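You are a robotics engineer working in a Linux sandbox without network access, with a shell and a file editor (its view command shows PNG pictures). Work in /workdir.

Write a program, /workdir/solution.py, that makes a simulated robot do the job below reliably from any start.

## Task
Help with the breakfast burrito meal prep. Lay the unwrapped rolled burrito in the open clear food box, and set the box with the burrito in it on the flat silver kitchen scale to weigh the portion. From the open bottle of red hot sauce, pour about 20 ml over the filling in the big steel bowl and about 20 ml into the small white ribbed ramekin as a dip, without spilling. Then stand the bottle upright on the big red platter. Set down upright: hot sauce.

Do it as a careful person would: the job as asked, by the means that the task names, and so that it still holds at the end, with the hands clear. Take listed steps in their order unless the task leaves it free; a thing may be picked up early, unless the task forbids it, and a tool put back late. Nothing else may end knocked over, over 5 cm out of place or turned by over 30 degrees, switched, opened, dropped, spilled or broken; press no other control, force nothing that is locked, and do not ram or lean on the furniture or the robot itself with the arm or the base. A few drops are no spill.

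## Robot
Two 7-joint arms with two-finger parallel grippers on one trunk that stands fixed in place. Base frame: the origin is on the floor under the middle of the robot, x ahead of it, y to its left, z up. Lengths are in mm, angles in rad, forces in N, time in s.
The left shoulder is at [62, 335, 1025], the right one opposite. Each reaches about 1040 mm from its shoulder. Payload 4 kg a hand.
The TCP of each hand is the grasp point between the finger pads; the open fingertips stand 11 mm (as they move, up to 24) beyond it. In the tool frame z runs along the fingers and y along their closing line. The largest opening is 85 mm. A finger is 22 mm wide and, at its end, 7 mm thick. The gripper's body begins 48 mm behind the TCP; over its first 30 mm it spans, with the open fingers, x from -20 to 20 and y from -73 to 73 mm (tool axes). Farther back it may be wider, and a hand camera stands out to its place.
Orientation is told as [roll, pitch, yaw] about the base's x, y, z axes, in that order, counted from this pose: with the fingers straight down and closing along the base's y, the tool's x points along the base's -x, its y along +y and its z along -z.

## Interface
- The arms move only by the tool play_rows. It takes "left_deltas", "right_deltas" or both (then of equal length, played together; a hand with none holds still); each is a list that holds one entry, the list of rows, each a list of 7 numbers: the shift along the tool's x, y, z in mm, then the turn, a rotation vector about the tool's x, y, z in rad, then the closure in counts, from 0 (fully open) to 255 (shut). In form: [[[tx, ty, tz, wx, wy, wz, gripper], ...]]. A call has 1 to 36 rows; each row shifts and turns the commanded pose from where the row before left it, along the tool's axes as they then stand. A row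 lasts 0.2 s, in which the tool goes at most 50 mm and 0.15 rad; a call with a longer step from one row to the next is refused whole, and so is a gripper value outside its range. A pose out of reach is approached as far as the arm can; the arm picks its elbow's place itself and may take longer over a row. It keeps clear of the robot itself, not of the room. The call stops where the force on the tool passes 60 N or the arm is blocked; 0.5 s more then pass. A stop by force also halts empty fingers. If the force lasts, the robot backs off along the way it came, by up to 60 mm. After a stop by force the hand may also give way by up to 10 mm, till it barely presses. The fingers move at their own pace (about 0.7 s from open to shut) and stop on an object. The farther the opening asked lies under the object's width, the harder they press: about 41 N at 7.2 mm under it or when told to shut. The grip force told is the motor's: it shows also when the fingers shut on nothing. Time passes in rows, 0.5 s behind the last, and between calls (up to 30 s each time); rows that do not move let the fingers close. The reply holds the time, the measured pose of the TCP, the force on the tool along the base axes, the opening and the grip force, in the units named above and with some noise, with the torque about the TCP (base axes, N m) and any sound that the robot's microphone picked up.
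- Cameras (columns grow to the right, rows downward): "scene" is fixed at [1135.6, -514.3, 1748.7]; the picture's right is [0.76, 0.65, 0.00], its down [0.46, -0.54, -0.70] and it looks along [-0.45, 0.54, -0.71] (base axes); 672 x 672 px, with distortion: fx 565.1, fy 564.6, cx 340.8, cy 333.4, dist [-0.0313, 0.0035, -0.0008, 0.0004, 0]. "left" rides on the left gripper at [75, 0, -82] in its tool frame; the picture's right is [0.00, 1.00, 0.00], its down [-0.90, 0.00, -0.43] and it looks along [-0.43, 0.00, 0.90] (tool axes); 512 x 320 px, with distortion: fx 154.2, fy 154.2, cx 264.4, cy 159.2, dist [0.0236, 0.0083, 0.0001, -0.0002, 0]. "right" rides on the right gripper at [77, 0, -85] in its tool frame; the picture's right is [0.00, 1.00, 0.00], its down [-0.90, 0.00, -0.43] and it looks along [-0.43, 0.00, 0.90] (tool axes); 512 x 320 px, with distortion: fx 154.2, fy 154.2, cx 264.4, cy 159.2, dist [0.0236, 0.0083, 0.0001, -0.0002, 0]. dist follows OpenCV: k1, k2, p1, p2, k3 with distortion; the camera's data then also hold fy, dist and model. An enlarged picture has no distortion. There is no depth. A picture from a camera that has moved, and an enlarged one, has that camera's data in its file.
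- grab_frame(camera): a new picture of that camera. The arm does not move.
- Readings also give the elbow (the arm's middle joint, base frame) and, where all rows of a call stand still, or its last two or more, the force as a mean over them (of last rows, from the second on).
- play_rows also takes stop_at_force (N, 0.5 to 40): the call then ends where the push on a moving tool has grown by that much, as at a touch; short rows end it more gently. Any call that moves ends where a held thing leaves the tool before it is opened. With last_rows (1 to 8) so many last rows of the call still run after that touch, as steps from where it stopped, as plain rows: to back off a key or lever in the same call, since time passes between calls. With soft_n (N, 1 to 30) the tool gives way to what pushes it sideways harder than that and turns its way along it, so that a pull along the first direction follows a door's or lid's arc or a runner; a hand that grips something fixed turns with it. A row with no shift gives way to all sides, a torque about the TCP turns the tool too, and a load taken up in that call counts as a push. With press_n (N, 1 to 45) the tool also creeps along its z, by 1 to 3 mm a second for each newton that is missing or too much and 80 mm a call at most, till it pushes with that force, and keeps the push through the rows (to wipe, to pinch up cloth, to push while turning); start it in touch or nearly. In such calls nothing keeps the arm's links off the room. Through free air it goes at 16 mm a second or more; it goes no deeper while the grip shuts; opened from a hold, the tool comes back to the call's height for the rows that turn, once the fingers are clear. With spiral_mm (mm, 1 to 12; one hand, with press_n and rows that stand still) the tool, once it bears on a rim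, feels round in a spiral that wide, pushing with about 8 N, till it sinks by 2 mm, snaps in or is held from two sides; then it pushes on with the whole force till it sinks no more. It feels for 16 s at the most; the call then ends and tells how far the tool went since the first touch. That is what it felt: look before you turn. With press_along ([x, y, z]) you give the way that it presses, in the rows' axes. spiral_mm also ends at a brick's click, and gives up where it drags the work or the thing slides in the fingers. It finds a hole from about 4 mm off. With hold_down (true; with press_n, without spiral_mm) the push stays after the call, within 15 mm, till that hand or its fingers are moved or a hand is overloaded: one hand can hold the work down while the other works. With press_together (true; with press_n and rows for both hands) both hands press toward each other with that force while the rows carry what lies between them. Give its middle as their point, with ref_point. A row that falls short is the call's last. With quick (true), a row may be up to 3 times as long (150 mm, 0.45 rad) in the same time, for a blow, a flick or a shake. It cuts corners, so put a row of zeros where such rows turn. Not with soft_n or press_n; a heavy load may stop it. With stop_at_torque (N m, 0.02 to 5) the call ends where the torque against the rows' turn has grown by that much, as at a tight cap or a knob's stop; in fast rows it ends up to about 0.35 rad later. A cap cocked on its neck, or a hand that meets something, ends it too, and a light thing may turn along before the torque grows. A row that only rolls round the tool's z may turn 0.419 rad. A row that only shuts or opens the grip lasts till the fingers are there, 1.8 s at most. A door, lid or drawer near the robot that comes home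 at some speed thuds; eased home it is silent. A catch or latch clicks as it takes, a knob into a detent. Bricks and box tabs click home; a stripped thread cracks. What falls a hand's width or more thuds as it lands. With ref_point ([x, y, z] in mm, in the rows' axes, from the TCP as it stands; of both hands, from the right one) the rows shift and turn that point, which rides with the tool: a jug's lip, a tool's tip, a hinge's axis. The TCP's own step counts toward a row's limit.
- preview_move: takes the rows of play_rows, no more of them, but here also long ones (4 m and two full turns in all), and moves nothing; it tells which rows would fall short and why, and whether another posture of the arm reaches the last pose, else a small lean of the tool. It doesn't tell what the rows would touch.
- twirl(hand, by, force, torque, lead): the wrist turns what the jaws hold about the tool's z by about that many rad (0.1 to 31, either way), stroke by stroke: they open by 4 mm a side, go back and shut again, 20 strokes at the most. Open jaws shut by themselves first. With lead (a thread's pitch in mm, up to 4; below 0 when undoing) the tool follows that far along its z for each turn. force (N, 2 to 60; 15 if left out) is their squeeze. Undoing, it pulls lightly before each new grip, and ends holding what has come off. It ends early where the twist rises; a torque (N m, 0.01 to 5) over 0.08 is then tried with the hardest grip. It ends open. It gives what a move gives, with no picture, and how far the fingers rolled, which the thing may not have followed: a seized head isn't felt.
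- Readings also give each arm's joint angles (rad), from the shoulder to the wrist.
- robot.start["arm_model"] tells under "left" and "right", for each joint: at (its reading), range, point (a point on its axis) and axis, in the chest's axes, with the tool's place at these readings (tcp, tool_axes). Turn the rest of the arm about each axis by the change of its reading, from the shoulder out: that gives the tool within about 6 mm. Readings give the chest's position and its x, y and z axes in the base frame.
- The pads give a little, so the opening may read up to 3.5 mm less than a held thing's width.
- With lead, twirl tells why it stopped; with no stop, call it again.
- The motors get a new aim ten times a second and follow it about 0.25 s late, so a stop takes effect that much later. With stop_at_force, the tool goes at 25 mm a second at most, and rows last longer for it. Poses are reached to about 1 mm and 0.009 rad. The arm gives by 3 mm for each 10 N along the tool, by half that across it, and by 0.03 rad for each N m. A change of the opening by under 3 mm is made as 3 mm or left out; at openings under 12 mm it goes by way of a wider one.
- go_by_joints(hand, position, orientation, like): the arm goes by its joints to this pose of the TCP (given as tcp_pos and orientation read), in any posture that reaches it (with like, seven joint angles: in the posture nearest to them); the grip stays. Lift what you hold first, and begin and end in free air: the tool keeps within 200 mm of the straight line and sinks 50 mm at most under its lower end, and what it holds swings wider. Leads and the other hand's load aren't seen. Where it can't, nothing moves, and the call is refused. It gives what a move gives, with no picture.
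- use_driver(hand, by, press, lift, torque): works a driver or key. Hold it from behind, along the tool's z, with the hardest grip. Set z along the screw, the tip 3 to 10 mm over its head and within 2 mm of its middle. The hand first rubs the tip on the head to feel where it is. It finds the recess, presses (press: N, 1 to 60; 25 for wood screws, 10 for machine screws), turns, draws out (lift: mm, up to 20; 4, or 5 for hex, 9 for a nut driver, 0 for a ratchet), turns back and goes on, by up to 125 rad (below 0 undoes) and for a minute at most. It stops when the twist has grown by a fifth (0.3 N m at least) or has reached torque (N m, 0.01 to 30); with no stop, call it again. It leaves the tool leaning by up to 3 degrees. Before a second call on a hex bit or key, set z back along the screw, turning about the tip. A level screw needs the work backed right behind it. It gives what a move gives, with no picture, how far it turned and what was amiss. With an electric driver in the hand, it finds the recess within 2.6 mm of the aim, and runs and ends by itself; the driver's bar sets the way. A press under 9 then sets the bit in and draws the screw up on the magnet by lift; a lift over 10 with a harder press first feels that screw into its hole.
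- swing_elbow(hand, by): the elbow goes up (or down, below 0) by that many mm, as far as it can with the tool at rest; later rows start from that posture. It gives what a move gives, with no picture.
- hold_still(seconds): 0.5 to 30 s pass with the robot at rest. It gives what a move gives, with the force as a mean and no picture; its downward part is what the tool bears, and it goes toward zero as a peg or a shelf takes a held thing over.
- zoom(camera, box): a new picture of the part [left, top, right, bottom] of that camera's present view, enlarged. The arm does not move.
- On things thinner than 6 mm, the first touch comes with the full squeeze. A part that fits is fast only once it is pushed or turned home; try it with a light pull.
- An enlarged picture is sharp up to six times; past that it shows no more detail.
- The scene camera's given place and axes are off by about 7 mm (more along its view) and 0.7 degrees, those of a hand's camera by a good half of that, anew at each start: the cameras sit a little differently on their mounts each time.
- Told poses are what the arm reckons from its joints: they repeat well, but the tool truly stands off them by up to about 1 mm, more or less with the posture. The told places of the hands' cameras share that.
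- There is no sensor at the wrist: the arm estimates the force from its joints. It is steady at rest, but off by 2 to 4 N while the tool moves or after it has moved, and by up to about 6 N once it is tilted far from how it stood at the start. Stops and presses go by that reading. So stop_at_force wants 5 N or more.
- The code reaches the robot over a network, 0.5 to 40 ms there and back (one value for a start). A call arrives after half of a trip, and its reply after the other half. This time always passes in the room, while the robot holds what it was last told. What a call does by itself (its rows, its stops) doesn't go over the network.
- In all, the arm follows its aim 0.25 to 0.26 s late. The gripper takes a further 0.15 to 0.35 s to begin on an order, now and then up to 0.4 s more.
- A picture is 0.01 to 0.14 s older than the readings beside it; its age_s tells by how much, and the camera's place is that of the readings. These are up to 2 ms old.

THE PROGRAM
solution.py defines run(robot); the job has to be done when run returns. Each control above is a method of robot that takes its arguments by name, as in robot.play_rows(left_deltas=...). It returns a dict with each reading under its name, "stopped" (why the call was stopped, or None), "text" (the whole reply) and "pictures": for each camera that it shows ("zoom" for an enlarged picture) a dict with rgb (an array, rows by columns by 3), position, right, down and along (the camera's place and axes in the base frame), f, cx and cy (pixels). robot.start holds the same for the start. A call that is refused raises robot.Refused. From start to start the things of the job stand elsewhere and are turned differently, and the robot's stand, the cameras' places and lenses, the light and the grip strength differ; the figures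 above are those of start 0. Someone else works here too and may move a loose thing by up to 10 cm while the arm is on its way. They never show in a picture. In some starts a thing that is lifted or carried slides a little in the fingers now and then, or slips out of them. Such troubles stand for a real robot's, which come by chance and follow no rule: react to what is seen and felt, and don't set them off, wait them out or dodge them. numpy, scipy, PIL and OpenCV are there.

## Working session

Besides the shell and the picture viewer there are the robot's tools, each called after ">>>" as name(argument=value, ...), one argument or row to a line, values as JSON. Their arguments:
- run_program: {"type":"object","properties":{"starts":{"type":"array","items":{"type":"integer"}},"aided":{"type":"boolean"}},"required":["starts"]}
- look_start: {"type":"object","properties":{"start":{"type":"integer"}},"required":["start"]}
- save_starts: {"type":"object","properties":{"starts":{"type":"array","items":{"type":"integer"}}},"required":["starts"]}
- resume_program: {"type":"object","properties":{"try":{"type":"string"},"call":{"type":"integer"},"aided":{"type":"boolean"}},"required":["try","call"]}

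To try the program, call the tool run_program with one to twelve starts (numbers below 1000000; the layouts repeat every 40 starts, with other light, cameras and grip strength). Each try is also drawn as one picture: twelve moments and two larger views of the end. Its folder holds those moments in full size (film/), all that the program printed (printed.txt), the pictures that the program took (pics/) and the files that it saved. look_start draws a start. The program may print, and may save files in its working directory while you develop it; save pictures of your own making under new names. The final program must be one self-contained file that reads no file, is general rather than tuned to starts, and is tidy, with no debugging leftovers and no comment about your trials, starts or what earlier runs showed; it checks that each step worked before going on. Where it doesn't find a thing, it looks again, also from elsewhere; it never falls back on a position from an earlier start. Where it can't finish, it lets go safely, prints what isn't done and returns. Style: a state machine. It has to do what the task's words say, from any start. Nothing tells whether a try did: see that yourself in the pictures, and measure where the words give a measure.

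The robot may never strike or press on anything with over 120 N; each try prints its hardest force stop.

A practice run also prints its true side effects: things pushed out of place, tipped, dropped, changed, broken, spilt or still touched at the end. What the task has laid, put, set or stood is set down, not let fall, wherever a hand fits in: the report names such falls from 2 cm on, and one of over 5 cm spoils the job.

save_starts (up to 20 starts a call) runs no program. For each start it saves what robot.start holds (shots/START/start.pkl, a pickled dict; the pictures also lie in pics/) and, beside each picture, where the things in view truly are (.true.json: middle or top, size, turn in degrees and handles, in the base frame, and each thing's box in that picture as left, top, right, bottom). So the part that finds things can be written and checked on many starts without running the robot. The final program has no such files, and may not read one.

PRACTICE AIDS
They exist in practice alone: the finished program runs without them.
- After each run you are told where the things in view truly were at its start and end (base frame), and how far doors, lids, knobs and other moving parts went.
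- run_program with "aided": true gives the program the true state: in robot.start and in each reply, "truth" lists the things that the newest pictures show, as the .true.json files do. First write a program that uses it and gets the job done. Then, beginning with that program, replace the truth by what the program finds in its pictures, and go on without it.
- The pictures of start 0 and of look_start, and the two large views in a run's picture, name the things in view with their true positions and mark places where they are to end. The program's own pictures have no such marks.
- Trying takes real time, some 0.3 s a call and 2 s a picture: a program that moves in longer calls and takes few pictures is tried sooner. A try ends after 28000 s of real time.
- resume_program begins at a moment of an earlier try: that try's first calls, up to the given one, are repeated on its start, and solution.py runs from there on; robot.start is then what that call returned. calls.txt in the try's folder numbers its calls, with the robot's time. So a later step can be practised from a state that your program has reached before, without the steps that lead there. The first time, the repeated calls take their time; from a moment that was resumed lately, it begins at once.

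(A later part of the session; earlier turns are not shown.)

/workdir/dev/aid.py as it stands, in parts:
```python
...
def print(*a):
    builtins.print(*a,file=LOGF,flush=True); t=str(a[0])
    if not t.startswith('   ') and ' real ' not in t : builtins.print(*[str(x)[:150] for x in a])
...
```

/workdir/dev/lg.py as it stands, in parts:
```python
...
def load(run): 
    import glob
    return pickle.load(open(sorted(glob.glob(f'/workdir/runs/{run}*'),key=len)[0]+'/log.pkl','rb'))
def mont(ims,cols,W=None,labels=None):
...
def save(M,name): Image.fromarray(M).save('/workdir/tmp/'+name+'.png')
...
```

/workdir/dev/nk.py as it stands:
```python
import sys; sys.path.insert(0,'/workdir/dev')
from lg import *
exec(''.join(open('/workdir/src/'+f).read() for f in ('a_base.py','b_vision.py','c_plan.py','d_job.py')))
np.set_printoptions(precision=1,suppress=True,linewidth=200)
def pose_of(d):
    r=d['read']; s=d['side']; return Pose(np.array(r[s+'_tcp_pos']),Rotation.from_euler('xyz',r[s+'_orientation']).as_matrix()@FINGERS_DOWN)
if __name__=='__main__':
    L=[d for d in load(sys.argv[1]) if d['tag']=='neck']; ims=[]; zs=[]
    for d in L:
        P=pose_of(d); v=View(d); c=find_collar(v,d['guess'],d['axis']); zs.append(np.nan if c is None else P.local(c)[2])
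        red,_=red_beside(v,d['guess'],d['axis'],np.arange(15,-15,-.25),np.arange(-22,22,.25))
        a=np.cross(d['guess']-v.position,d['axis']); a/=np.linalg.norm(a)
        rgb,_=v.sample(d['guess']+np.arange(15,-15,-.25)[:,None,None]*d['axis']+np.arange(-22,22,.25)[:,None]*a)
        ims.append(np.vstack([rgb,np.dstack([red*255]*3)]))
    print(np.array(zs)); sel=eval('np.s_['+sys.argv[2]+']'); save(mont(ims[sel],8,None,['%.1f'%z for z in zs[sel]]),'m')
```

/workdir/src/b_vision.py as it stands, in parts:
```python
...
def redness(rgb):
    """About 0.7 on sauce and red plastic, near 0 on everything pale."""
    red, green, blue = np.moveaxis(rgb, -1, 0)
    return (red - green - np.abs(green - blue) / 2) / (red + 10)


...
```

View /workdir/tmp/m.png

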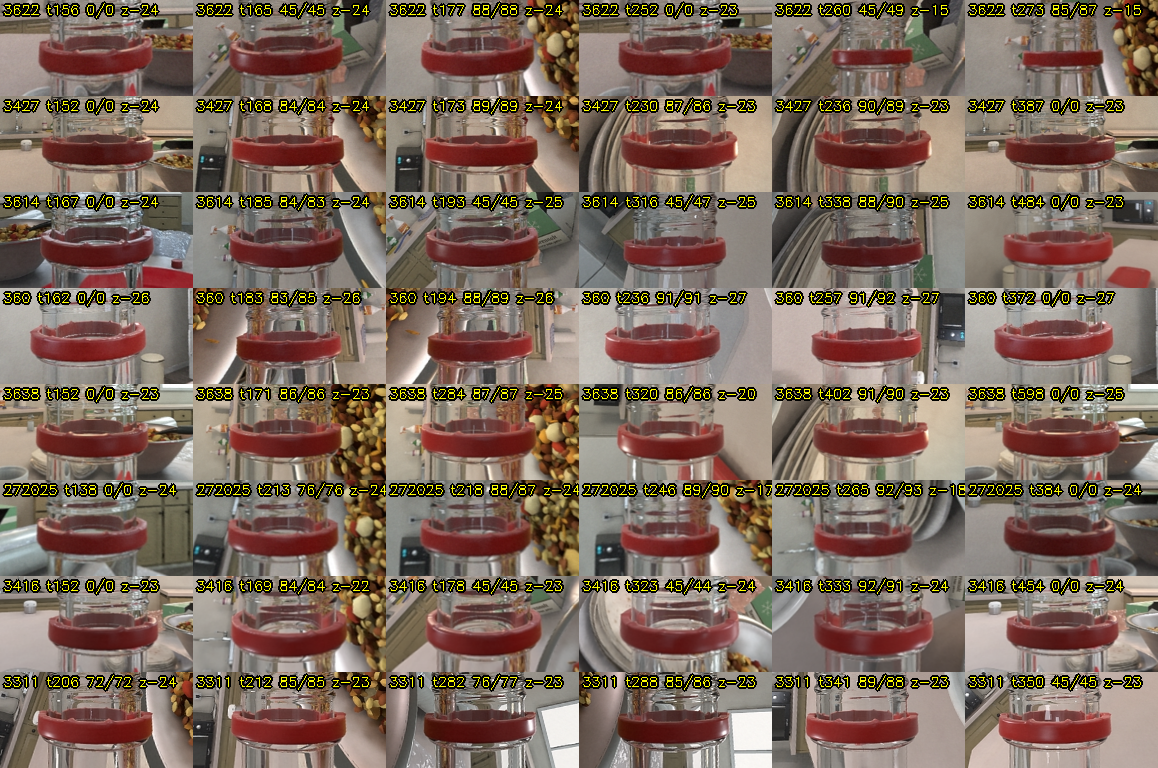

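```bash
cd /workdir/dev; cat > cw2.py <<'E'
from ev import *
D=pickle.load(open('/workdir/tmp/cw.pkl','rb'))
H=np.arange(12,-12,-.25); A=np.arange(-24,24.01,.25)
def width(d,th=0.3):
    rgb=cv2.GaussianBlur(d['rgb'].astype(np.float32),(0,0),1)
    red=(redness(rgb)>th)[np.abs(H)<3]
    prof=red.mean(axis=0)>0.3
    mid=len(A)//2
    r=np.argmin(np.append(prof[mid:],False)); l=np.argmin(np.append(prof[:mid][::-1],False))
    return l*.25,r*.25
if __name__=='__main__':
    import itertools
    for run,g in itertools.groupby(D,key=lambda d:d['run']):
        g=list(g)
        if run[:3] not in sys.argv[1]: continue
        print(run,' '.join(('|' if d['tilt']<5 else '')+'%.1f'%sum(width(d)) for d in g))
E
python cw2.py 034,036
```

```text
034_start0 |28.8 |28.5 |28.2 26.8 26.8 26.8 26.5 26.5 26.8 26.8 26.8 26.5 26.8 26.8 26.8 26.5 26.8 26.2 12.2 11.8 11.8 11.8 11.5 11.5 10.2 25.5 25.2 25.2 25.2 25.2 25.2 10.5 |24.8 |28.0 |28.0 |28.5 |27.5
034_start11 |27.8 |27.8 |28.0 28.5 28.0 28.0 28.2 28.2 28.2 28.2 28.2 28.2 28.0 28.2 28.2 28.2 28.5 28.0 28.2 28.0 28.2 28.0 28.2 28.2 28.0 28.2 28.5 28.0 28.2 28.0 28.2 |28.2 |28.5 |28.5 |27.8 |28.2
034_start13 |26.8 |26.8 |27.2 24.8 27.2 27.2 27.5 27.2 27.5 27.5 27.8 28.5 28.0 28.2 27.8 28.0 24.8 27.5 27.0 27.8 27.8 28.0 27.8 27.8 27.8 27.8 27.0 |28.5 |27.2 |27.5 |27.5 |27.5
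034_start16 |17.5 |27.8 |15.8 0.0 0.0 0.0 0.0 0.0 0.0 0.0 0.0 0.0 0.0 0.0 0.0 0.0 0.0 |28.0 24.0 0.0 0.0 0.0 0.0 0.0 0.0 0.0 0.0 0.0 0.0 0.0 0.0 0.0 0.0 |16.0 |28.2 |28.0 |27.5 |27.5
034_start18 |0.0 |20.0 |15.8 |0.0 |17.0 24.0 3.0 2.8 1.5 2.8 1.2 1.2 1.2 1.2 1.5 1.2 1.2 1.2 27.2 1.5 7.5 15.8 16.0 4.8 4.5 4.5 4.5 4.5 7.5 |16.0 |28.5 |18.0 |15.5 |0.0 |17.0 |16.5
034_start19 |27.2 |27.5 |27.2 24.2 27.5 27.8 27.2 27.2 27.2 27.8 27.2 27.2 27.2 27.2 27.5 27.5 27.5 27.8 27.5 27.5 24.2 29.0 29.0 23.5 27.2 27.2 27.5 27.2 27.2 27.2 23.8 |27.8 |28.0 |28.2 |27.8 |27.8
034_start27 |27.2 |27.2 |27.2 27.8 27.8 27.8 27.5 27.5 27.8 27.5 27.5 27.5 27.5 27.8 27.5 27.5 27.5 31.0 30.8 31.8 28.2 28.0 28.0 28.2 28.2 28.2 28.0 27.8 28.2 28.0 28.2 |31.8 |28.0 |28.0 |0.0 |27.0 |27.2
034_start31 |21.0 |21.0 |20.0 2.0 26.8 14.8 14.8 14.8 14.8 14.8 14.5 14.8 14.8 14.8 14.5 14.8 1.8 14.8 7.2 1.2 2.0 12.0 21.2 22.0 22.5 22.8 22.8 23.0 2.0 |24.2 |28.2 |28.5 |27.5 |28.2
034_start32 |28.0 |28.0 |28.2 24.5 28.2 28.2 28.2 28.0 28.2 28.2 28.5 28.0 28.0 28.2 28.2 28.0 24.5 28.0 28.5 28.2 27.8 28.0 28.2 28.0 28.0 28.0 27.8 28.0 27.8 |28.0 |28.5 |28.5 |28.2 |28.2
034_start36 |29.5 |31.0 |30.5 29.8 29.5 29.5 29.8 29.5 29.8 29.5 29.8 29.5 29.8 29.8 29.5 29.2 29.5 29.5 29.8 29.8 29.8 29.5 29.2 29.2 29.2 29.2 29.2 29.5 0.0 |28.8 29.0 36.0 36.2 37.2 37.5 37.5 38.0 38.2 28.8 |28.5 |30.5 |30.5 |30.2 |29.8
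034_start37 |27.2 |27.2 |26.2 22.5 26.2 26.2 26.2 26.5 26.0 26.0 26.2 26.0 26.0 26.0 26.2 26.2 26.2 22.5 26.0 26.0 28.0 28.0 28.0 28.2 28.0 27.8 28.0 28.0 |28.2 |0.0 |27.8 |27.8 |27.2 |27.5
034_start6 |0.0 |8.2 |12.0 0.0 0.0 0.0 0.0 0.0 0.0 0.0 0.0 0.0 0.0 0.0 0.0 0.0 0.0 10.5 0.0 |19.8 |0.0 |28.2 27.5 28.0 28.0 27.8 27.8 27.5 27.5 27.8 27.5 |28.8 |29.2 |29.2 |29.5 |27.0
036_start0 |28.2 |28.5 |28.2 22.5 26.0 25.8 25.8 25.8 25.8 25.8 25.8 25.5 25.8 25.8 25.5 25.8 22.2 25.8 25.8 25.8 28.2 12.2 28.0 28.2 28.0 28.0 28.0 31.0 27.0 27.2 27.2 27.0 27.0 27.2 30.8 27.2 27.2 |26.8 |29.5 |29.2 |29.2 |27.2
036_start14 |20.0 |0.0 |0.5 24.0 1.0 0.0 0.0 0.0 0.0 0.0 0.0 0.0 0.0 0.0 0.0 0.0 10.8 0.0 13.8 |0.0 16.2 0.0 28.8 28.8 7.0 18.5 17.5 14.0 13.8 13.8 3.0 3.2 3.5 15.0 14.0 12.0 |26.8 |27.5 |27.5 |27.2 |27.2
036_start16 |17.5 |27.5 |16.2 23.8 27.5 3.5 27.8 27.8 30.0 29.5 29.2 29.2 29.0 28.8 28.2 24.0 27.8 27.5 |27.2 0.0 |26.5 22.8 2.8 1.8 3.0 0.0 |27.5 27.2 27.5 27.2 27.5 27.5 27.2 27.5 27.5 27.5 27.2 27.0 27.0 |27.0 |28.5 |28.2 |16.0 |27.5
036_start22 |28.0 |29.2 |28.2 21.2 0.0 13.0 0.0 16.5 0.0 16.5 16.2 0.0 16.2 0.0 0.0 24.2 13.2 0.0 |27.8 16.8 19.8 19.8 19.8 19.8 19.8 19.8 19.8 19.5 19.5 19.5 19.5 19.2 19.8 19.5 16.8 19.5 0.8 |28.8 21.5 28.5 28.5 28.5 29.0 28.2 28.0 28.5 28.2 28.2 28.8 28.5 28.8 28.8 0.0 0.0 0.0 0.0 0.0 0.0 0.0 0.0 0.0 0.0 0.0 |27.5 27.8 28.8 28.5 28.5 28.2 27.2 27.5 27.5 27.8 0.0 3.2 0.0 0.0 0.0 0.0 0.0 0.0 0.0 0.0 3.2 0.0 0.0 |0.0 |28.0 22.2 3.2 15.2 |18.8 |28.8 |28.8 |28.5 |28.2
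036_start25 |20.2 |26.0 |19.0 |14.8 23.2 26.0 26.0 26.0 25.8 25.8 26.0 25.8 25.8 26.0 26.0 26.0 26.0 26.0 26.0 23.0 26.0 23.2 26.0 26.0 26.0 26.0 25.8 26.0 25.8 25.8 25.8 26.0 26.0 26.0 26.0 26.0 26.2 26.0 26.0 23.2 26.0 26.2 2.5 0.0 0.0 0.0 0.0 0.0 0.0 0.0 0.0 0.0 0.0 0.0 0.0 0.0 0.0 0.0 |14.8 0.0 0.0 |16.2 0.0 4.0 13.5 |0.0 |26.2 |26.2 |0.0 |17.5 |19.5
036_start27 |27.2 |27.2 |28.0 28.2 28.2 28.0 28.0 28.0 28.2 28.2 28.2 28.2 28.0 28.0 28.0 28.0 28.0 28.2 28.2 28.2 |26.8 24.2 27.0 27.2 27.2 27.0 26.8 24.0 26.5 26.5 26.8 26.5 26.8 26.5 26.5 26.5 26.8 24.0 26.5 27.0 |26.5 27.0 25.5 25.5 |25.2 |28.2 |28.5 |27.2 |26.2
036_start38 |28.5 |28.8 |27.8 23.8 30.8 27.8 27.8 27.5 27.8 27.8 27.5 27.5 27.5 27.5 27.5 27.5 24.0 27.5 27.5 |28.5 24.8 28.5 28.5 28.5 27.2 0.0 0.0 15.0 18.8 14.8 26.2 26.0 26.0 19.0 26.0 19.0 26.2 |28.5 27.2 28.0 27.8 27.8 28.0 27.8 27.8 27.8 27.2 27.8 27.5 |28.2 27.5 27.5 27.2 |18.2 |29.5 |29.2 |28.8 |28.8
036_start39 |28.0 |28.2 |0.0 |26.5 27.0 26.5 26.8 26.5 26.8 26.5 27.0 26.8 26.5 26.8 26.8 26.8 26.5 26.8 27.2 26.8 26.8 26.8 27.0 29.2 28.0 27.2 26.8 26.2 25.8 26.0 26.8 26.5 26.8 30.2 27.5 27.2 26.8 26.5 26.2 26.0 26.8 26.5 26.2 |27.0 27.2 27.2 26.5 |26.0 |27.8 |28.5 |27.0 |27.2
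036_start4 |26.8 |27.0 |0.0 |0.0 |28.2 24.0 28.0 28.0 28.0 28.0 27.8 28.2 29.0 28.0 28.0 28.0 28.0 24.0 28.0 28.0 |27.0 22.5 26.2 26.2 26.2 26.2 26.2 26.2 26.2 26.0 26.2 26.5 26.5 29.0 29.0 |27.5 23.0 25.5 25.5 |25.8 |28.5 |28.8 |0.0 |27.5 |27.5
036_start9 |27.0 |27.2 |27.0 27.0 15.2 27.0 27.0 27.2 15.5 15.5 27.2 27.2 27.0 27.2 27.2 27.2 27.0 27.2 27.2 0.0 27.0 27.0 27.0 27.0 27.0 27.0 27.0 0.0 26.8 27.2 |27.0 |27.5 |27.2 |16.2 |27.8
```

```bash
cd /workdir/dev; cat > cw2.py <<'E'
from ev import *
import itertools
D=pickle.load(open('/workdir/tmp/cw.pkl','rb'))
H=np.arange(12,-12,-.25); A=np.arange(-24,24.01,.25)
def width(d,th=0.55):
    rgb=cv2.GaussianBlur(d['rgb'].astype(np.float32),(0,0),1)
    r=redness(rgb)
    prof=cv2.blur(r,(1,9))[np.abs(H)<5].max(axis=0)
    mid=len(A)//2
    ok=prof>th*np.median(prof[np.abs(A)<8])
    r=np.argmin(np.append(ok[mid:],False)); l=np.argmin(np.append(ok[:mid][::-1],False))
    return l*.25,r*.25
if __name__=='__main__':
    for run,g in itertools.groupby(D,key=lambda d:d['run']):
        g=list(g)
        if run[:3] not in sys.argv[1]: continue
        print(run,' '.join(('|' if d['tilt']<5 else '^' if d['tilt']<50 else '')+'%.1f'%sum(width(d)) for d in g))
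E
python cw2.py 034,036
```

```text
034_start0 |35.2 |28.2 |28.2 ^26.5 26.8 26.5 26.5 26.2 26.5 26.5 26.5 26.2 26.5 26.2 26.2 ^26.5 26.5 ^26.0 27.8 27.5 27.8 27.8 27.5 27.5 ^30.2 25.2 25.2 25.0 25.0 25.0 25.0 ^30.2 |25.0 |28.0 |28.0 |28.2 |27.5
034_start11 |27.5 |27.8 |28.0 ^28.2 27.5 27.5 27.8 27.8 27.8 27.8 28.0 28.0 27.5 28.0 27.8 28.0 ^28.2 28.0 ^28.2 27.8 ^28.2 27.8 27.8 27.8 28.0 27.8 28.0 28.0 27.8 27.8 ^27.8 |27.8 |28.5 |28.2 |27.8 |28.0
034_start13 |26.8 |26.8 |27.2 ^27.5 27.2 27.0 27.0 27.0 27.2 27.0 27.2 28.5 27.8 28.0 27.5 27.5 ^27.5 27.2 ^27.2 27.5 27.2 27.5 27.2 27.5 27.5 27.2 ^27.0 |28.2 |27.2 |27.5 |27.5 |27.2
034_start16 |27.0 |27.5 |26.8 ^28.2 28.5 28.2 28.2 28.2 28.5 30.2 30.5 30.0 29.5 28.8 28.5 ^28.2 31.2 |27.8 ^28.0 29.0 ^29.0 28.8 ^28.5 29.0 28.8 29.0 28.8 28.8 28.8 29.0 28.8 28.8 ^28.5 |28.8 |28.0 |28.0 |27.5 |27.2
034_start18 |28.2 |27.0 |27.5 |27.5 |27.0 ^27.0 27.0 27.0 27.2 27.0 26.8 27.0 27.0 27.0 26.8 27.0 26.8 26.8 ^27.2 26.8 ^26.8 26.8 27.0 26.8 26.5 27.0 26.8 27.0 ^26.8 |25.2 |28.2 |29.0 |27.2 |30.8 |27.8 |28.5
034_start19 |27.2 |27.5 |27.2 ^27.2 27.2 27.2 27.0 27.0 28.0 27.8 26.8 27.0 27.0 26.8 27.0 27.0 27.2 27.2 27.0 27.0 ^27.2 27.0 27.2 ^24.0 27.0 27.0 27.0 27.0 27.0 27.0 ^23.8 |27.5 |28.0 |28.0 |27.5 |27.5
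034_start27 |27.0 |26.8 |27.2 ^27.2 27.5 27.2 27.2 27.2 27.2 27.5 27.0 27.2 27.2 27.5 27.2 27.5 ^27.5 30.5 ^30.2 31.5 ^27.8 27.8 27.8 28.0 27.8 27.8 27.8 27.8 28.0 28.0 ^28.0 |31.5 |28.0 |28.0 |28.5 |27.0 |27.0
034_start31 |27.5 |27.8 |26.2 ^26.8 26.5 26.8 26.8 27.0 27.0 26.8 26.8 26.8 26.8 27.0 27.8 27.5 ^26.5 27.2 ^24.5 25.2 ^25.2 29.2 30.0 30.8 31.2 31.8 31.5 32.2 ^25.2 |24.8 |28.2 |28.2 |27.2 |28.0
034_start32 |28.0 |28.0 |28.0 ^28.0 28.0 27.8 28.0 27.8 27.8 28.0 28.2 27.8 28.0 27.8 27.8 28.0 ^28.0 28.0 ^28.2 28.0 ^27.5 27.5 27.8 27.5 27.8 27.5 27.5 27.8 ^27.5 |27.8 |28.2 |28.2 |28.0 |28.0
034_start36 |29.2 |30.8 |30.2 ^29.5 32.5 31.0 29.2 29.2 29.2 29.0 30.8 30.5 31.0 31.0 30.5 30.5 30.0 30.0 ^29.5 29.2 ^29.2 29.0 29.0 29.0 29.2 29.2 29.0 29.0 ^34.0 |28.2 ^28.8 39.0 39.0 39.0 39.2 39.2 39.2 39.2 ^28.8 |28.2 |30.5 |30.2 |29.8 |29.5
034_start37 |27.0 |27.0 |26.2 ^25.2 25.8 25.8 25.8 26.0 26.0 26.0 26.2 26.0 26.0 26.0 26.0 25.8 25.8 ^25.2 26.0 ^25.8 27.5 27.8 27.8 27.8 27.8 27.5 27.5 ^28.0 |28.0 |27.8 |27.5 |27.8 |27.2 |27.0
034_start6 |27.0 |27.8 |26.5 ^26.0 26.0 26.0 25.8 25.8 25.8 25.5 25.5 25.5 25.5 25.5 25.8 25.8 25.5 ^26.2 25.5 |26.2 |31.8 |28.0 ^27.0 27.8 27.8 27.8 27.5 27.5 27.5 27.5 ^27.2 |28.5 |29.0 |29.0 |29.2 |27.0
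036_start0 |36.0 |28.2 |28.2 ^25.5 26.0 25.8 25.8 25.5 25.5 25.5 25.5 25.5 25.5 25.8 25.5 25.5 ^25.5 25.5 25.8 25.8 ^27.8 28.0 27.8 27.5 27.8 27.5 27.8 ^30.5 26.8 26.8 26.8 27.0 26.8 27.0 ^30.2 26.8 26.8 |26.8 |29.0 |29.0 |29.0 |27.0
036_start14 |26.2 |38.2 |27.5 ^27.5 27.5 27.5 27.5 27.5 27.5 27.5 27.8 27.5 27.5 27.5 27.5 27.5 ^27.5 27.5 27.5 |28.0 ^28.5 28.8 28.5 28.5 ^25.0 24.8 ^23.5 24.2 24.5 24.5 24.5 24.2 24.2 ^23.5 24.2 24.2 |26.8 |27.5 |27.0 |26.8 |27.2
036_start16 |27.2 |27.0 |27.5 ^27.5 27.2 27.2 27.5 27.5 30.8 30.0 27.5 27.5 27.8 27.5 27.8 ^27.5 27.2 27.2 |27.2 ^30.8 |26.2 ^22.8 27.5 27.8 27.5 ^30.5 |27.5 ^26.8 27.2 27.0 27.0 27.0 27.0 27.0 27.0 27.0 ^27.0 26.8 26.8 |26.8 |28.2 |28.2 |27.2 |27.0
036_start22 |28.0 |29.0 |28.0 ^27.5 27.8 27.5 27.5 27.2 27.5 27.5 27.2 27.5 27.5 27.8 27.5 ^27.8 27.8 ^34.5 |27.8 ^16.8 19.5 19.8 19.8 19.8 19.8 19.8 19.8 19.5 19.8 19.5 19.5 19.5 19.5 19.2 ^16.8 19.5 19.8 |28.2 ^28.2 28.0 28.2 28.2 ^28.5 27.8 27.5 28.0 27.8 27.8 28.2 28.0 28.2 ^28.2 31.0 30.8 30.8 30.5 30.8 30.8 30.8 30.8 30.8 30.8 ^34.0 |27.5 ^28.8 27.8 27.8 27.0 26.5 27.8 25.5 28.0 ^28.8 28.5 ^30.0 29.2 29.2 28.5 28.2 28.0 27.8 28.0 28.2 ^29.8 28.5 28.8 |28.5 |27.8 ^25.0 24.8 25.0 |25.0 |28.2 |28.2 |28.2 |28.0
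036_start25 |26.0 |25.8 |25.8 |25.8 ^25.8 25.5 26.8 25.5 25.5 25.8 25.5 25.5 25.8 25.8 25.8 25.8 25.5 25.8 26.0 ^25.8 25.8 ^25.8 25.5 25.5 27.0 26.8 25.5 25.5 25.5 25.5 25.8 25.5 25.8 25.8 25.8 25.8 26.0 25.8 25.8 ^25.8 26.0 25.8 26.0 ^26.2 25.8 26.0 26.2 26.2 26.2 26.2 26.0 25.8 26.0 26.0 26.0 ^26.2 26.0 25.8 |26.8 ^28.2 29.0 |26.5 ^27.5 26.8 27.2 |26.5 |26.2 |26.0 |26.5 |26.2 |26.2
036_start27 |27.2 |27.2 |27.8 ^28.2 28.0 27.8 27.8 27.8 27.8 27.8 27.8 27.8 27.8 27.5 28.0 27.8 27.8 ^28.0 27.8 27.8 |26.8 ^26.8 26.8 26.8 26.8 ^27.0 26.8 ^24.2 26.5 26.5 26.5 26.5 26.5 26.2 26.2 26.5 26.5 ^24.2 26.5 26.5 |26.5 ^26.8 25.5 25.2 |25.2 |28.0 |28.5 |27.2 |26.0
036_start38 |28.5 |28.5 |27.5 ^27.5 27.8 28.5 27.5 28.8 28.2 27.8 28.2 28.5 27.8 27.8 27.2 27.2 ^27.5 27.2 27.0 |28.2 ^28.2 28.2 28.0 28.0 ^27.0 30.2 ^25.8 25.8 26.0 25.8 25.8 25.5 26.0 25.8 26.0 26.0 26.2 |28.2 ^27.0 27.8 27.5 27.5 27.8 27.8 27.5 27.5 ^27.0 27.5 27.2 |28.0 ^27.0 27.2 27.0 |22.0 |29.0 |29.2 |28.5 |28.8
036_start39 |28.0 |28.0 |27.0 |26.5 ^27.0 26.5 26.2 26.5 26.5 26.2 26.5 26.5 26.5 26.8 26.5 26.2 26.5 26.2 ^26.8 26.5 26.8 26.5 ^37.5 29.8 29.2 28.2 27.8 27.2 27.0 27.0 ^26.5 27.2 ^26.5 30.2 29.0 28.5 27.8 27.2 27.2 27.2 ^26.5 27.2 26.2 |27.0 ^27.0 28.2 27.0 |26.0 |27.8 |28.5 |27.0 |27.2
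036_start4 |26.8 |27.0 |28.0 |26.8 |28.0 ^27.8 27.8 27.5 28.8 27.8 27.5 27.8 30.8 28.0 27.8 27.8 27.8 ^27.8 27.8 27.8 |26.8 ^22.8 26.2 25.8 26.2 ^26.0 26.0 26.0 25.8 25.8 25.8 25.8 ^26.2 28.8 28.5 |27.5 ^25.8 25.2 25.5 |25.5 |28.5 |28.5 |24.2 |27.5 |27.2
036_start9 |26.8 |26.8 |26.8 ^27.0 27.0 26.8 26.8 26.8 26.8 26.8 26.5 26.8 26.5 26.8 26.8 ^26.8 26.8 26.8 26.8 ^26.8 26.8 26.8 26.8 26.5 26.8 26.5 26.5 ^26.8 26.8 26.8 |27.0 |27.0 |27.2 |27.2 |27.8
```

```bash
cd /workdir/dev; cat > cw3.py <<'E'
from cw2 import *
def width2(d,th=0.55):
    rgb=cv2.GaussianBlur(d['rgb'].astype(np.float32),(0,0),1)
    prof=cv2.blur(redness(rgb),(1,9))[np.abs(H)<5].max(axis=0)
    mid=len(A)//2; ok=prof>th*np.median(prof[np.abs(A)<8])
    return np.argmin(np.append(ok[:mid][::-1],False))*.25,np.argmin(np.append(ok[mid:],False))*.25
if __name__=='__main__':
    W=np.array([width2(d) for d in D]); asym=W[:,0]-W[:,1]
    print('asym pct',np.percentile(asym,[1,5,10,25,50,75,90,95,99]))
    for run,g in itertools.groupby(zip(D,W),key=lambda x:x[0]['run']):
        g=list(g); a=np.array([w[0]-w[1] for d,w in g]); t=np.array([d['tilt'] for d,w in g])
        print(run[:3]+run[9:],'%.1f/%.1f'%(np.median(a[t<5]),np.median(a[t>50]) if (t>50).any() else 9),end='  ')
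    sel=[(d,w) for d,w in zip(D,W) if (w.sum()>33 or w.sum()<24.5)]
    print(len(sel)); seen=set(); S=[]
    for d,w in sel:
        k=(d['run'],int(d['tilt']/30),int(w.sum()/3))
        if k not in seen: seen.add(k); S.append((d,w))
    save(mont([d['rgb'] for d,w in S[:60]],6,None,['%s %.0f %.1f %.1f'%(d['run'][1:3]+d['run'][9:],d['tilt'],*w) for d,w in S[:60]]),'m'); print(len(S))
E
python cw3.py
```

```text
asym pct [-6.5 -4.2 -2.8 -0.8  0.8  2.2  3.   3.8  5.7]
02323 -1.4/1.0  02330 -2.9/-0.2  02331 -2.4/-0.5  02332 1.0/3.5  02333 3.6/0.4  02334 1.5/2.8  02335 -3.0/0.4  02336 -0.6/1.2  02337 -0.5/1.8  02338 2.2/3.0  02339 -3.0/-1.2  02510 1.4/2.5  02511 0.0/2.2  02512 0.2/1.2  02513 -3.5/-0.2  02516 -2.4/-0.1  02517 1.5/4.2  02518 1.8/3.1  02519 0.9/2.0  0252 4.4/2.2  0256 -1.6/-5.6  0258 0.0/1.2  0259 0.6/2.5  0272000 4.2/1.2  0272002 0.8/-5.6  0272006 0.0/2.8  0272009 0.1/2.0  0272013 -1.9/1.8  0272017 0.5/2.4  0272022 2.0/9.0  0272025 1.2/3.2  0282022 1.8/3.2  0282041 1.2/2.2  0282047 0.2/2.5  0282049 -1.4/0.2  0282053 2.0/2.5  0282057 1.4/3.1  0282065 1.8/3.2  0282080 5.0/0.1  03311 1.2/2.5  03320 -2.0/-0.2  03328 -2.4/0.8  0333 -1.0/0.6  03336 -0.5/1.2  0340 3.6/0.6  03411 -0.9/0.5  03413 -3.8/-0.9  03416 -2.5/-2.0  03418 0.2/0.9  03419 1.1/2.2  03427 0.0/0.5  03431 -2.1/-0.2  03432 -1.0/2.5  03436 -0.8/-2.0  03437 -2.0/-3.0  0346 1.5/-4.2  0360 3.5/0.8  03614 -0.5/1.4  03616 -2.8/-0.8  03622 0.2/0.0  03625 0.9/2.2  03627 -0.4/0.6  03638 1.0/1.8  03639 0.9/-3.8  0364 -1.8/-0.2  0369 0.2/1.8  87
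46
```

View /workdir/tmp/m.png

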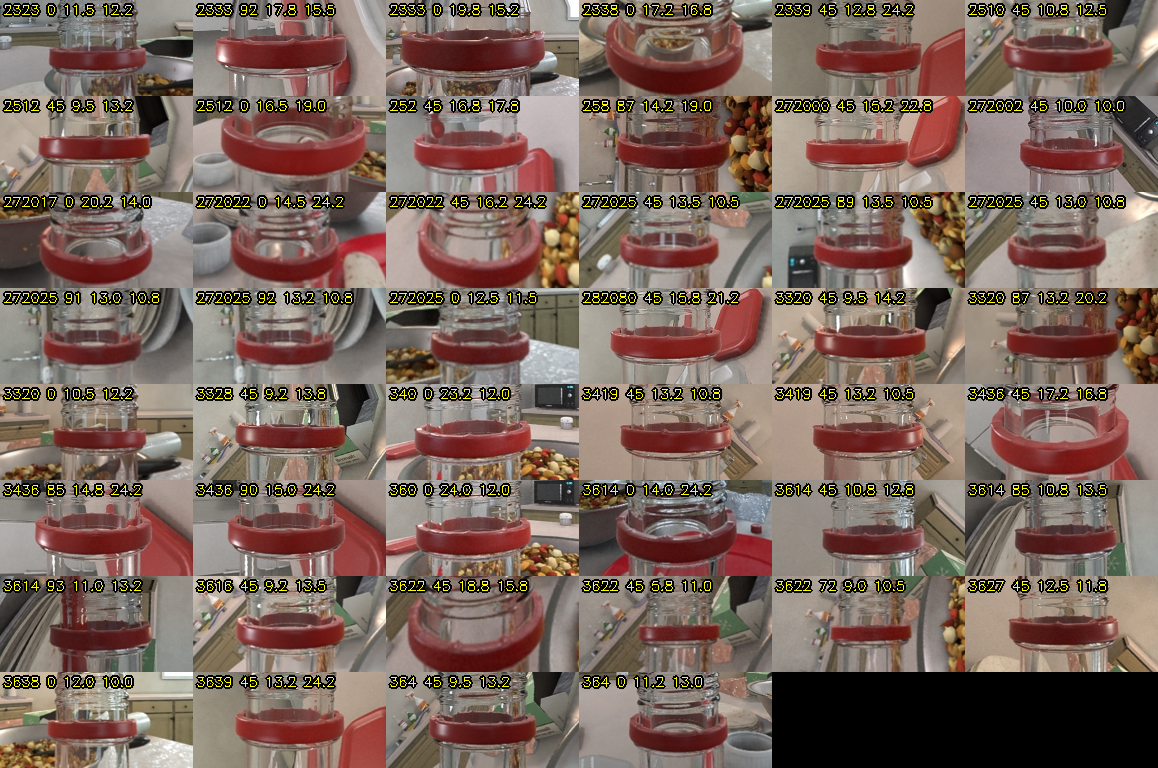

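```bash
cd /workdir/dev; cat > cw4.py <<'E'
from cw2 import *
def w3(d,th):
    red=(redness(cv2.GaussianBlur(d['rgb'].astype(np.float32),(0,0),1))>th)[np.abs(H)<6]
    ok=red.sum(axis=0)*.25>1.5; mid=len(A)//2
    return np.argmin(np.append(ok[:mid][::-1],False))*.25,np.argmin(np.append(ok[mid:],False))*.25
for th in (0.23,0.28,0.33):
    W=np.array([w3(d,th) for d in D]); T=W.sum(1)
    print(th,'pct',np.percentile(T,[0,.5,1,2,5,25,50,75,95,99]))
    o={}
    for d,t in zip(D,T):
        if t<24: o.setdefault(d['run'][:3]+d['run'][9:],[]).append('%.0f:%.1f'%(d['tilt'],t))
    print('  ',{k:v[:4] for k,v in o.items()})
    # same grasp, near same tilt, consecutive steep pictures
    C=[]
    last=None
    for d,w in zip(D,W):
        if d['tilt']<5 or (last and last[0]['run']!=d['run']): last=None
        if d['tilt']>80:
            if last and abs(last[0]['tilt']-d['tilt'])<6 and np.abs(last[0]['R']-d['R']).max()<.15:
                s=w-last[1]; C.append((max(0,s.min(),-s.max()),d['run'][:3]+d['run'][9:],round(d['t']),round((d['collar']-last[0]['collar'])[0],1),(d['c']-last[0]['c']).round().tolist()))
            last=(d,w)
    C.sort(reverse=True); print('  ',len(C),np.unique([c[0] for c in C],return_counts=True)); print('  ',C[:9])
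E
python cw4.py
```

```text
0.23 pct [ 0.  19.8 20.1 24.5 26.  27.5 28.  28.8 32.  37.8]
   {'02338': ['0:0.0'], '0272022': ['0:0.0', '45:0.0'], '0282022': ['45:0.0'], '03320': ['0:23.0'], '0333': ['1:0.0'], '03418': ['0:0.0', '0:0.0'], '03622': ['45:0.0', '45:20.0', '72:20.0', '75:20.2'], '03638': ['0:22.2'], '0364': ['0:0.0']}
   1028 (array([0. , 0.2, 0.5, 1.2, 1.8]), array([949,  64,  10,   4,   1]))
   [(np.float64(1.75), '0272025', 246, np.float64(-0.5), [-1.0, -0.0, 7.0]), (np.float64(1.25), '0364', 403, np.float64(0.2), [1.0, -0.0, -3.0]), (np.float64(1.25), '03427', 200, np.float64(-3.1), [-1.0, 0.0, 0.0]), (np.float64(1.25), '03416', 202, np.float64(-4.8), [-1.0, -1.0, 2.0]), (np.float64(1.25), '02337', 260, np.float64(0.7), [-1.0, -0.0, -0.0]), (np.float64(0.5), '03638', 180, np.float64(-0.2), [-0.0, 1.0, 0.0]), (np.float64(0.5), '03638', 173, np.float64(-0.0), [0.0, 0.0, -0.0]), (np.float64(0.5), '03638', 172, np.float64(0.5), [1.0, 0.0, -0.0]), (np.float64(0.5), '03638', 169, np.float64(-0.2), [1.0, -0.0, -1.0])]
0.28 pct [ 0.   2.7 19.8 24.  25.8 27.2 27.8 28.5 31.  36.2]
   {'02338': ['0:0.0'], '0272009': ['0:21.8'], '0272017': ['0:5.0'], '0272022': ['0:4.0', '0:0.0', '0:0.0', '45:0.0'], '0282022': ['45:0.0'], '0282053': ['0:23.8', '0:23.0', '0:23.0'], '03320': ['0:22.8'], '0333': ['1:0.0'], '03418': ['0:0.0', '0:0.0'], '0346': ['0:16.0'], '03622': ['45:0.0', '45:20.0', '72:20.0', '75:19.8'], '03638': ['0:22.0'], '0364': ['0:0.0']}
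   1028 (array([0. , 0.2, 0.5, 0.8, 1. , 1.2, 1.5]), array([954,  65,   2,   2,   1,   3,   1]))
   [(np.float64(1.5), '0272025', 246, np.float64(-0.5), [-1.0, -0.0, 7.0]), (np.float64(1.25), '03427', 200, np.float64(-3.1), [-1.0, 0.0, 0.0]), (np.float64(1.25), '03416', 202, np.float64(-4.8), [-1.0, -1.0, 2.0]), (np.float64(1.25), '02337', 260, np.float64(0.7), [-1.0, -0.0, -0.0]), (np.float64(1.0), '0364', 403, np.float64(0.2), [1.0, -0.0, -3.0]), (np.float64(0.75), '03431', 204, np.float64(0.0), [-1.0, -0.0, -0.0]), (np.float64(0.75), '02334', 230, np.float64(-0.2), [0.0, 0.0, -1.0]), (np.float64(0.5), '03616', 169, np.float64(-0.0), [-1.0, -0.0, 0.0]), (np.float64(0.5), '03336', 248, np.float64(0.2), [-0.0, -1.0, 0.0])]
0.33 pct [ 0.   0.  19.5 22.7 25.2 27.  27.5 28.  29.8 35.4]
   {'02323': ['0:18.0'], '02338': ['0:0.0'], '02510': ['45:23.5', '45:23.5'], '02512': ['45:22.8', '45:22.8'], '0272000': ['0:0.0'], '0272009': ['0:19.5'], '0272017': ['0:0.0'], '0272022': ['0:0.0', '0:0.0', '0:0.0', '45:0.0'], '0272025': ['45:23.8', '91:23.8', '91:23.8', '92:23.8'], '0282022': ['45:0.0'], '0282053': ['0:22.8', '0:22.8', '0:22.5', '0:22.2'], '03320': ['0:22.8'], '03328': ['0:22.8', '45:23.2', '45:23.2', '0:23.5'], '0333': ['1:0.0'], '03418': ['0:0.0', '0:0.0'], '0346': ['72:22.8', '0:0.0'], '03614': ['45:23.5', '45:23.5'], '03616': ['45:23.8', '45:22.8'], '03622': ['45:0.0', '45:17.0', '72:19.8', '75:19.8'], '03625': ['0:0.0'], '03638': ['0:18.2'], '03639': ['0:14.5'], '0364': ['0:0.0', '45:22.5']}
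   1028 (array([0. , 0.2, 0.5, 1. , 1.2, 1.5]), array([965,  52,   6,   1,   3,   1]))
   [(np.float64(1.5), '03427', 200, np.float64(-3.1), [-1.0, 0.0, 0.0]), (np.float64(1.25), '0364', 403, np.float64(0.2), [1.0, -0.0, -3.0]), (np.float64(1.25), '03416', 202, np.float64(-4.8), [-1.0, -1.0, 2.0]), (np.float64(1.25), '02337', 260, np.float64(0.7), [-1.0, -0.0, -0.0]), (np.float64(1.0), '0272025', 246, np.float64(-0.5), [-1.0, -0.0, 7.0]), (np.float64(0.5), '03639', 324, np.float64(-0.7), [0.0, -1.0, 0.0]), (np.float64(0.5), '03639', 298, np.float64(-0.2), [-0.0, -0.0, 0.0]), (np.float64(0.5), '03336', 248, np.float64(-0.0), [0.0, 1.0, -1.0]), (np.float64(0.5), '02336', 226, np.float64(-0.0), [-0.0, -1.0, -0.0])]
```

```bash
cd /workdir/dev; python - <<'E'
import re,glob,numpy as np
T=(76.0, 84.0, 87.0, 89.0, 92.0, 95.0, 102.0); M=(140.0, 96.0, 74.2, 61.0, 43.2, 28.7, 7.0)
for r in sorted(glob.glob('/workdir/runs/03[346]*/log.txt')):
    g=[];keep=None
    for l in open(r):
        m=re.match(r'   neck t\S+ tilt (\S+) True slide \S+ gap (\S+) .* tilt (\d+)',l)
        if m and float(m[1])>60: g.append((float(m[1]),float(m[2]),int(m[3])))
        if l.startswith('POUR t') or l.startswith('SEAT'): g=[]
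        m=re.match(r'   held (\S+) for (\S+) keep (\S+)',l)
        if m: keep=m[3]
        if l.startswith('GAUGE'):
            w=l.split()
            if w[2]=='None' or w[1]=='ramekin': print(r.split('/')[-2],w[1][0],w[2],'left',keep,('last %.0f ml '%np.interp(g[-1][0],T,M)+' '.join('%.1f:%.0f'%x[:2] for x in g[-5:])) if w[2]=='None' else '')
            g=[]
E
```

```text
033_start11 r None left 59.5 last 46 ml 89.5:27 89.9:26 90.4:26 90.9:26 91.5:26
033_start20 r 48.3 left 53.2 
033_start28 r 59.1 left 59.9 
033_start28 r 59.9 left 59.9 
033_start28 r 60.1 left 59.9 
033_start3 r 43.6 left 38.9 
033_start36 r None left 54.8 last 65 ml 88.3:10
034_start0 r None left 47.2 last 42 ml 88.2:42 89.8:38 90.7:36 91.6:32 92.2:24
034_start0 r 48.7 left 47.2 
034_start11 r None left 56.6 last 88 ml 85.2:26
034_start11 r 52.6 left 56.6 
034_start13 r 57.6 left 57.5 
034_start16 r None left 45.8 last 74 ml 87.0:22
034_start16 r 39.9 left 45.8 
034_start18 r 57.2 left 59.6 
034_start19 r 43.0 left 42.0 
034_start27 r None left 46.6 last 75 ml 86.8:18
034_start27 r 52.1 left 46.6 
034_start31 r None left 40.9 last 67 ml 88.0:27
034_start31 r 41.5 left 40.9 
034_start32 r None left 49.1 last 79 ml 86.3:10
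034_start32 r 50.4 left 49.1 
034_start36 r None left 54.2 last 53 ml 87.7:34 88.4:34 89.0:33 89.7:31 90.3:22
034_start36 r 55.3 left 54.2 
034_start37 r 36.4 left 40.0 
034_start6 r 54.7 left 54.1 
036_start0 r None left 51.3 last 41 ml 87.5:44 89.1:42 90.7:38 91.7:33 92.4:25
036_start0 r 45.7 left 51.3 
036_start14 r None left 57.1 last 88 ml 85.1:10
036_start14 r 63.6 left 57.1 
036_start16 r 45.1 left 47.7 
036_start22 r None left 72.4 last 51 ml 87.5:39 88.9:35 89.8:33 90.3:31 90.8:20
036_start22 r None left 72.4 last 51 ml 87.5:38 88.5:37 89.5:36 89.8:34 90.6:32
036_start22 r None left 72.4 last 54 ml 86.3:42 87.7:39 89.1:36 89.8:34 90.2:32
036_start22 r None left 72.4 last 51 ml 87.7:38 88.8:36 89.4:34 90.3:31 90.8:30
036_start25 r 57.3 left 60.3 
036_start27 r None left 45.5 last 72 ml 87.4:23
036_start27 r 44.6 left 45.5 
036_start38 r None left 53.9 last 85 ml 85.5:60
036_start38 r None left 53.9 last 74 ml 85.7:36 85.7:36 86.1:36 86.0:36 87.1:35
036_start38 r 52.9 left 53.9 
036_start39 r 50.0 left 50.4 
036_start39 r 50.1 left 50.4 
036_start4 r 46.6 left 46.5 
036_start9 r 45.2 left 44.7 
```

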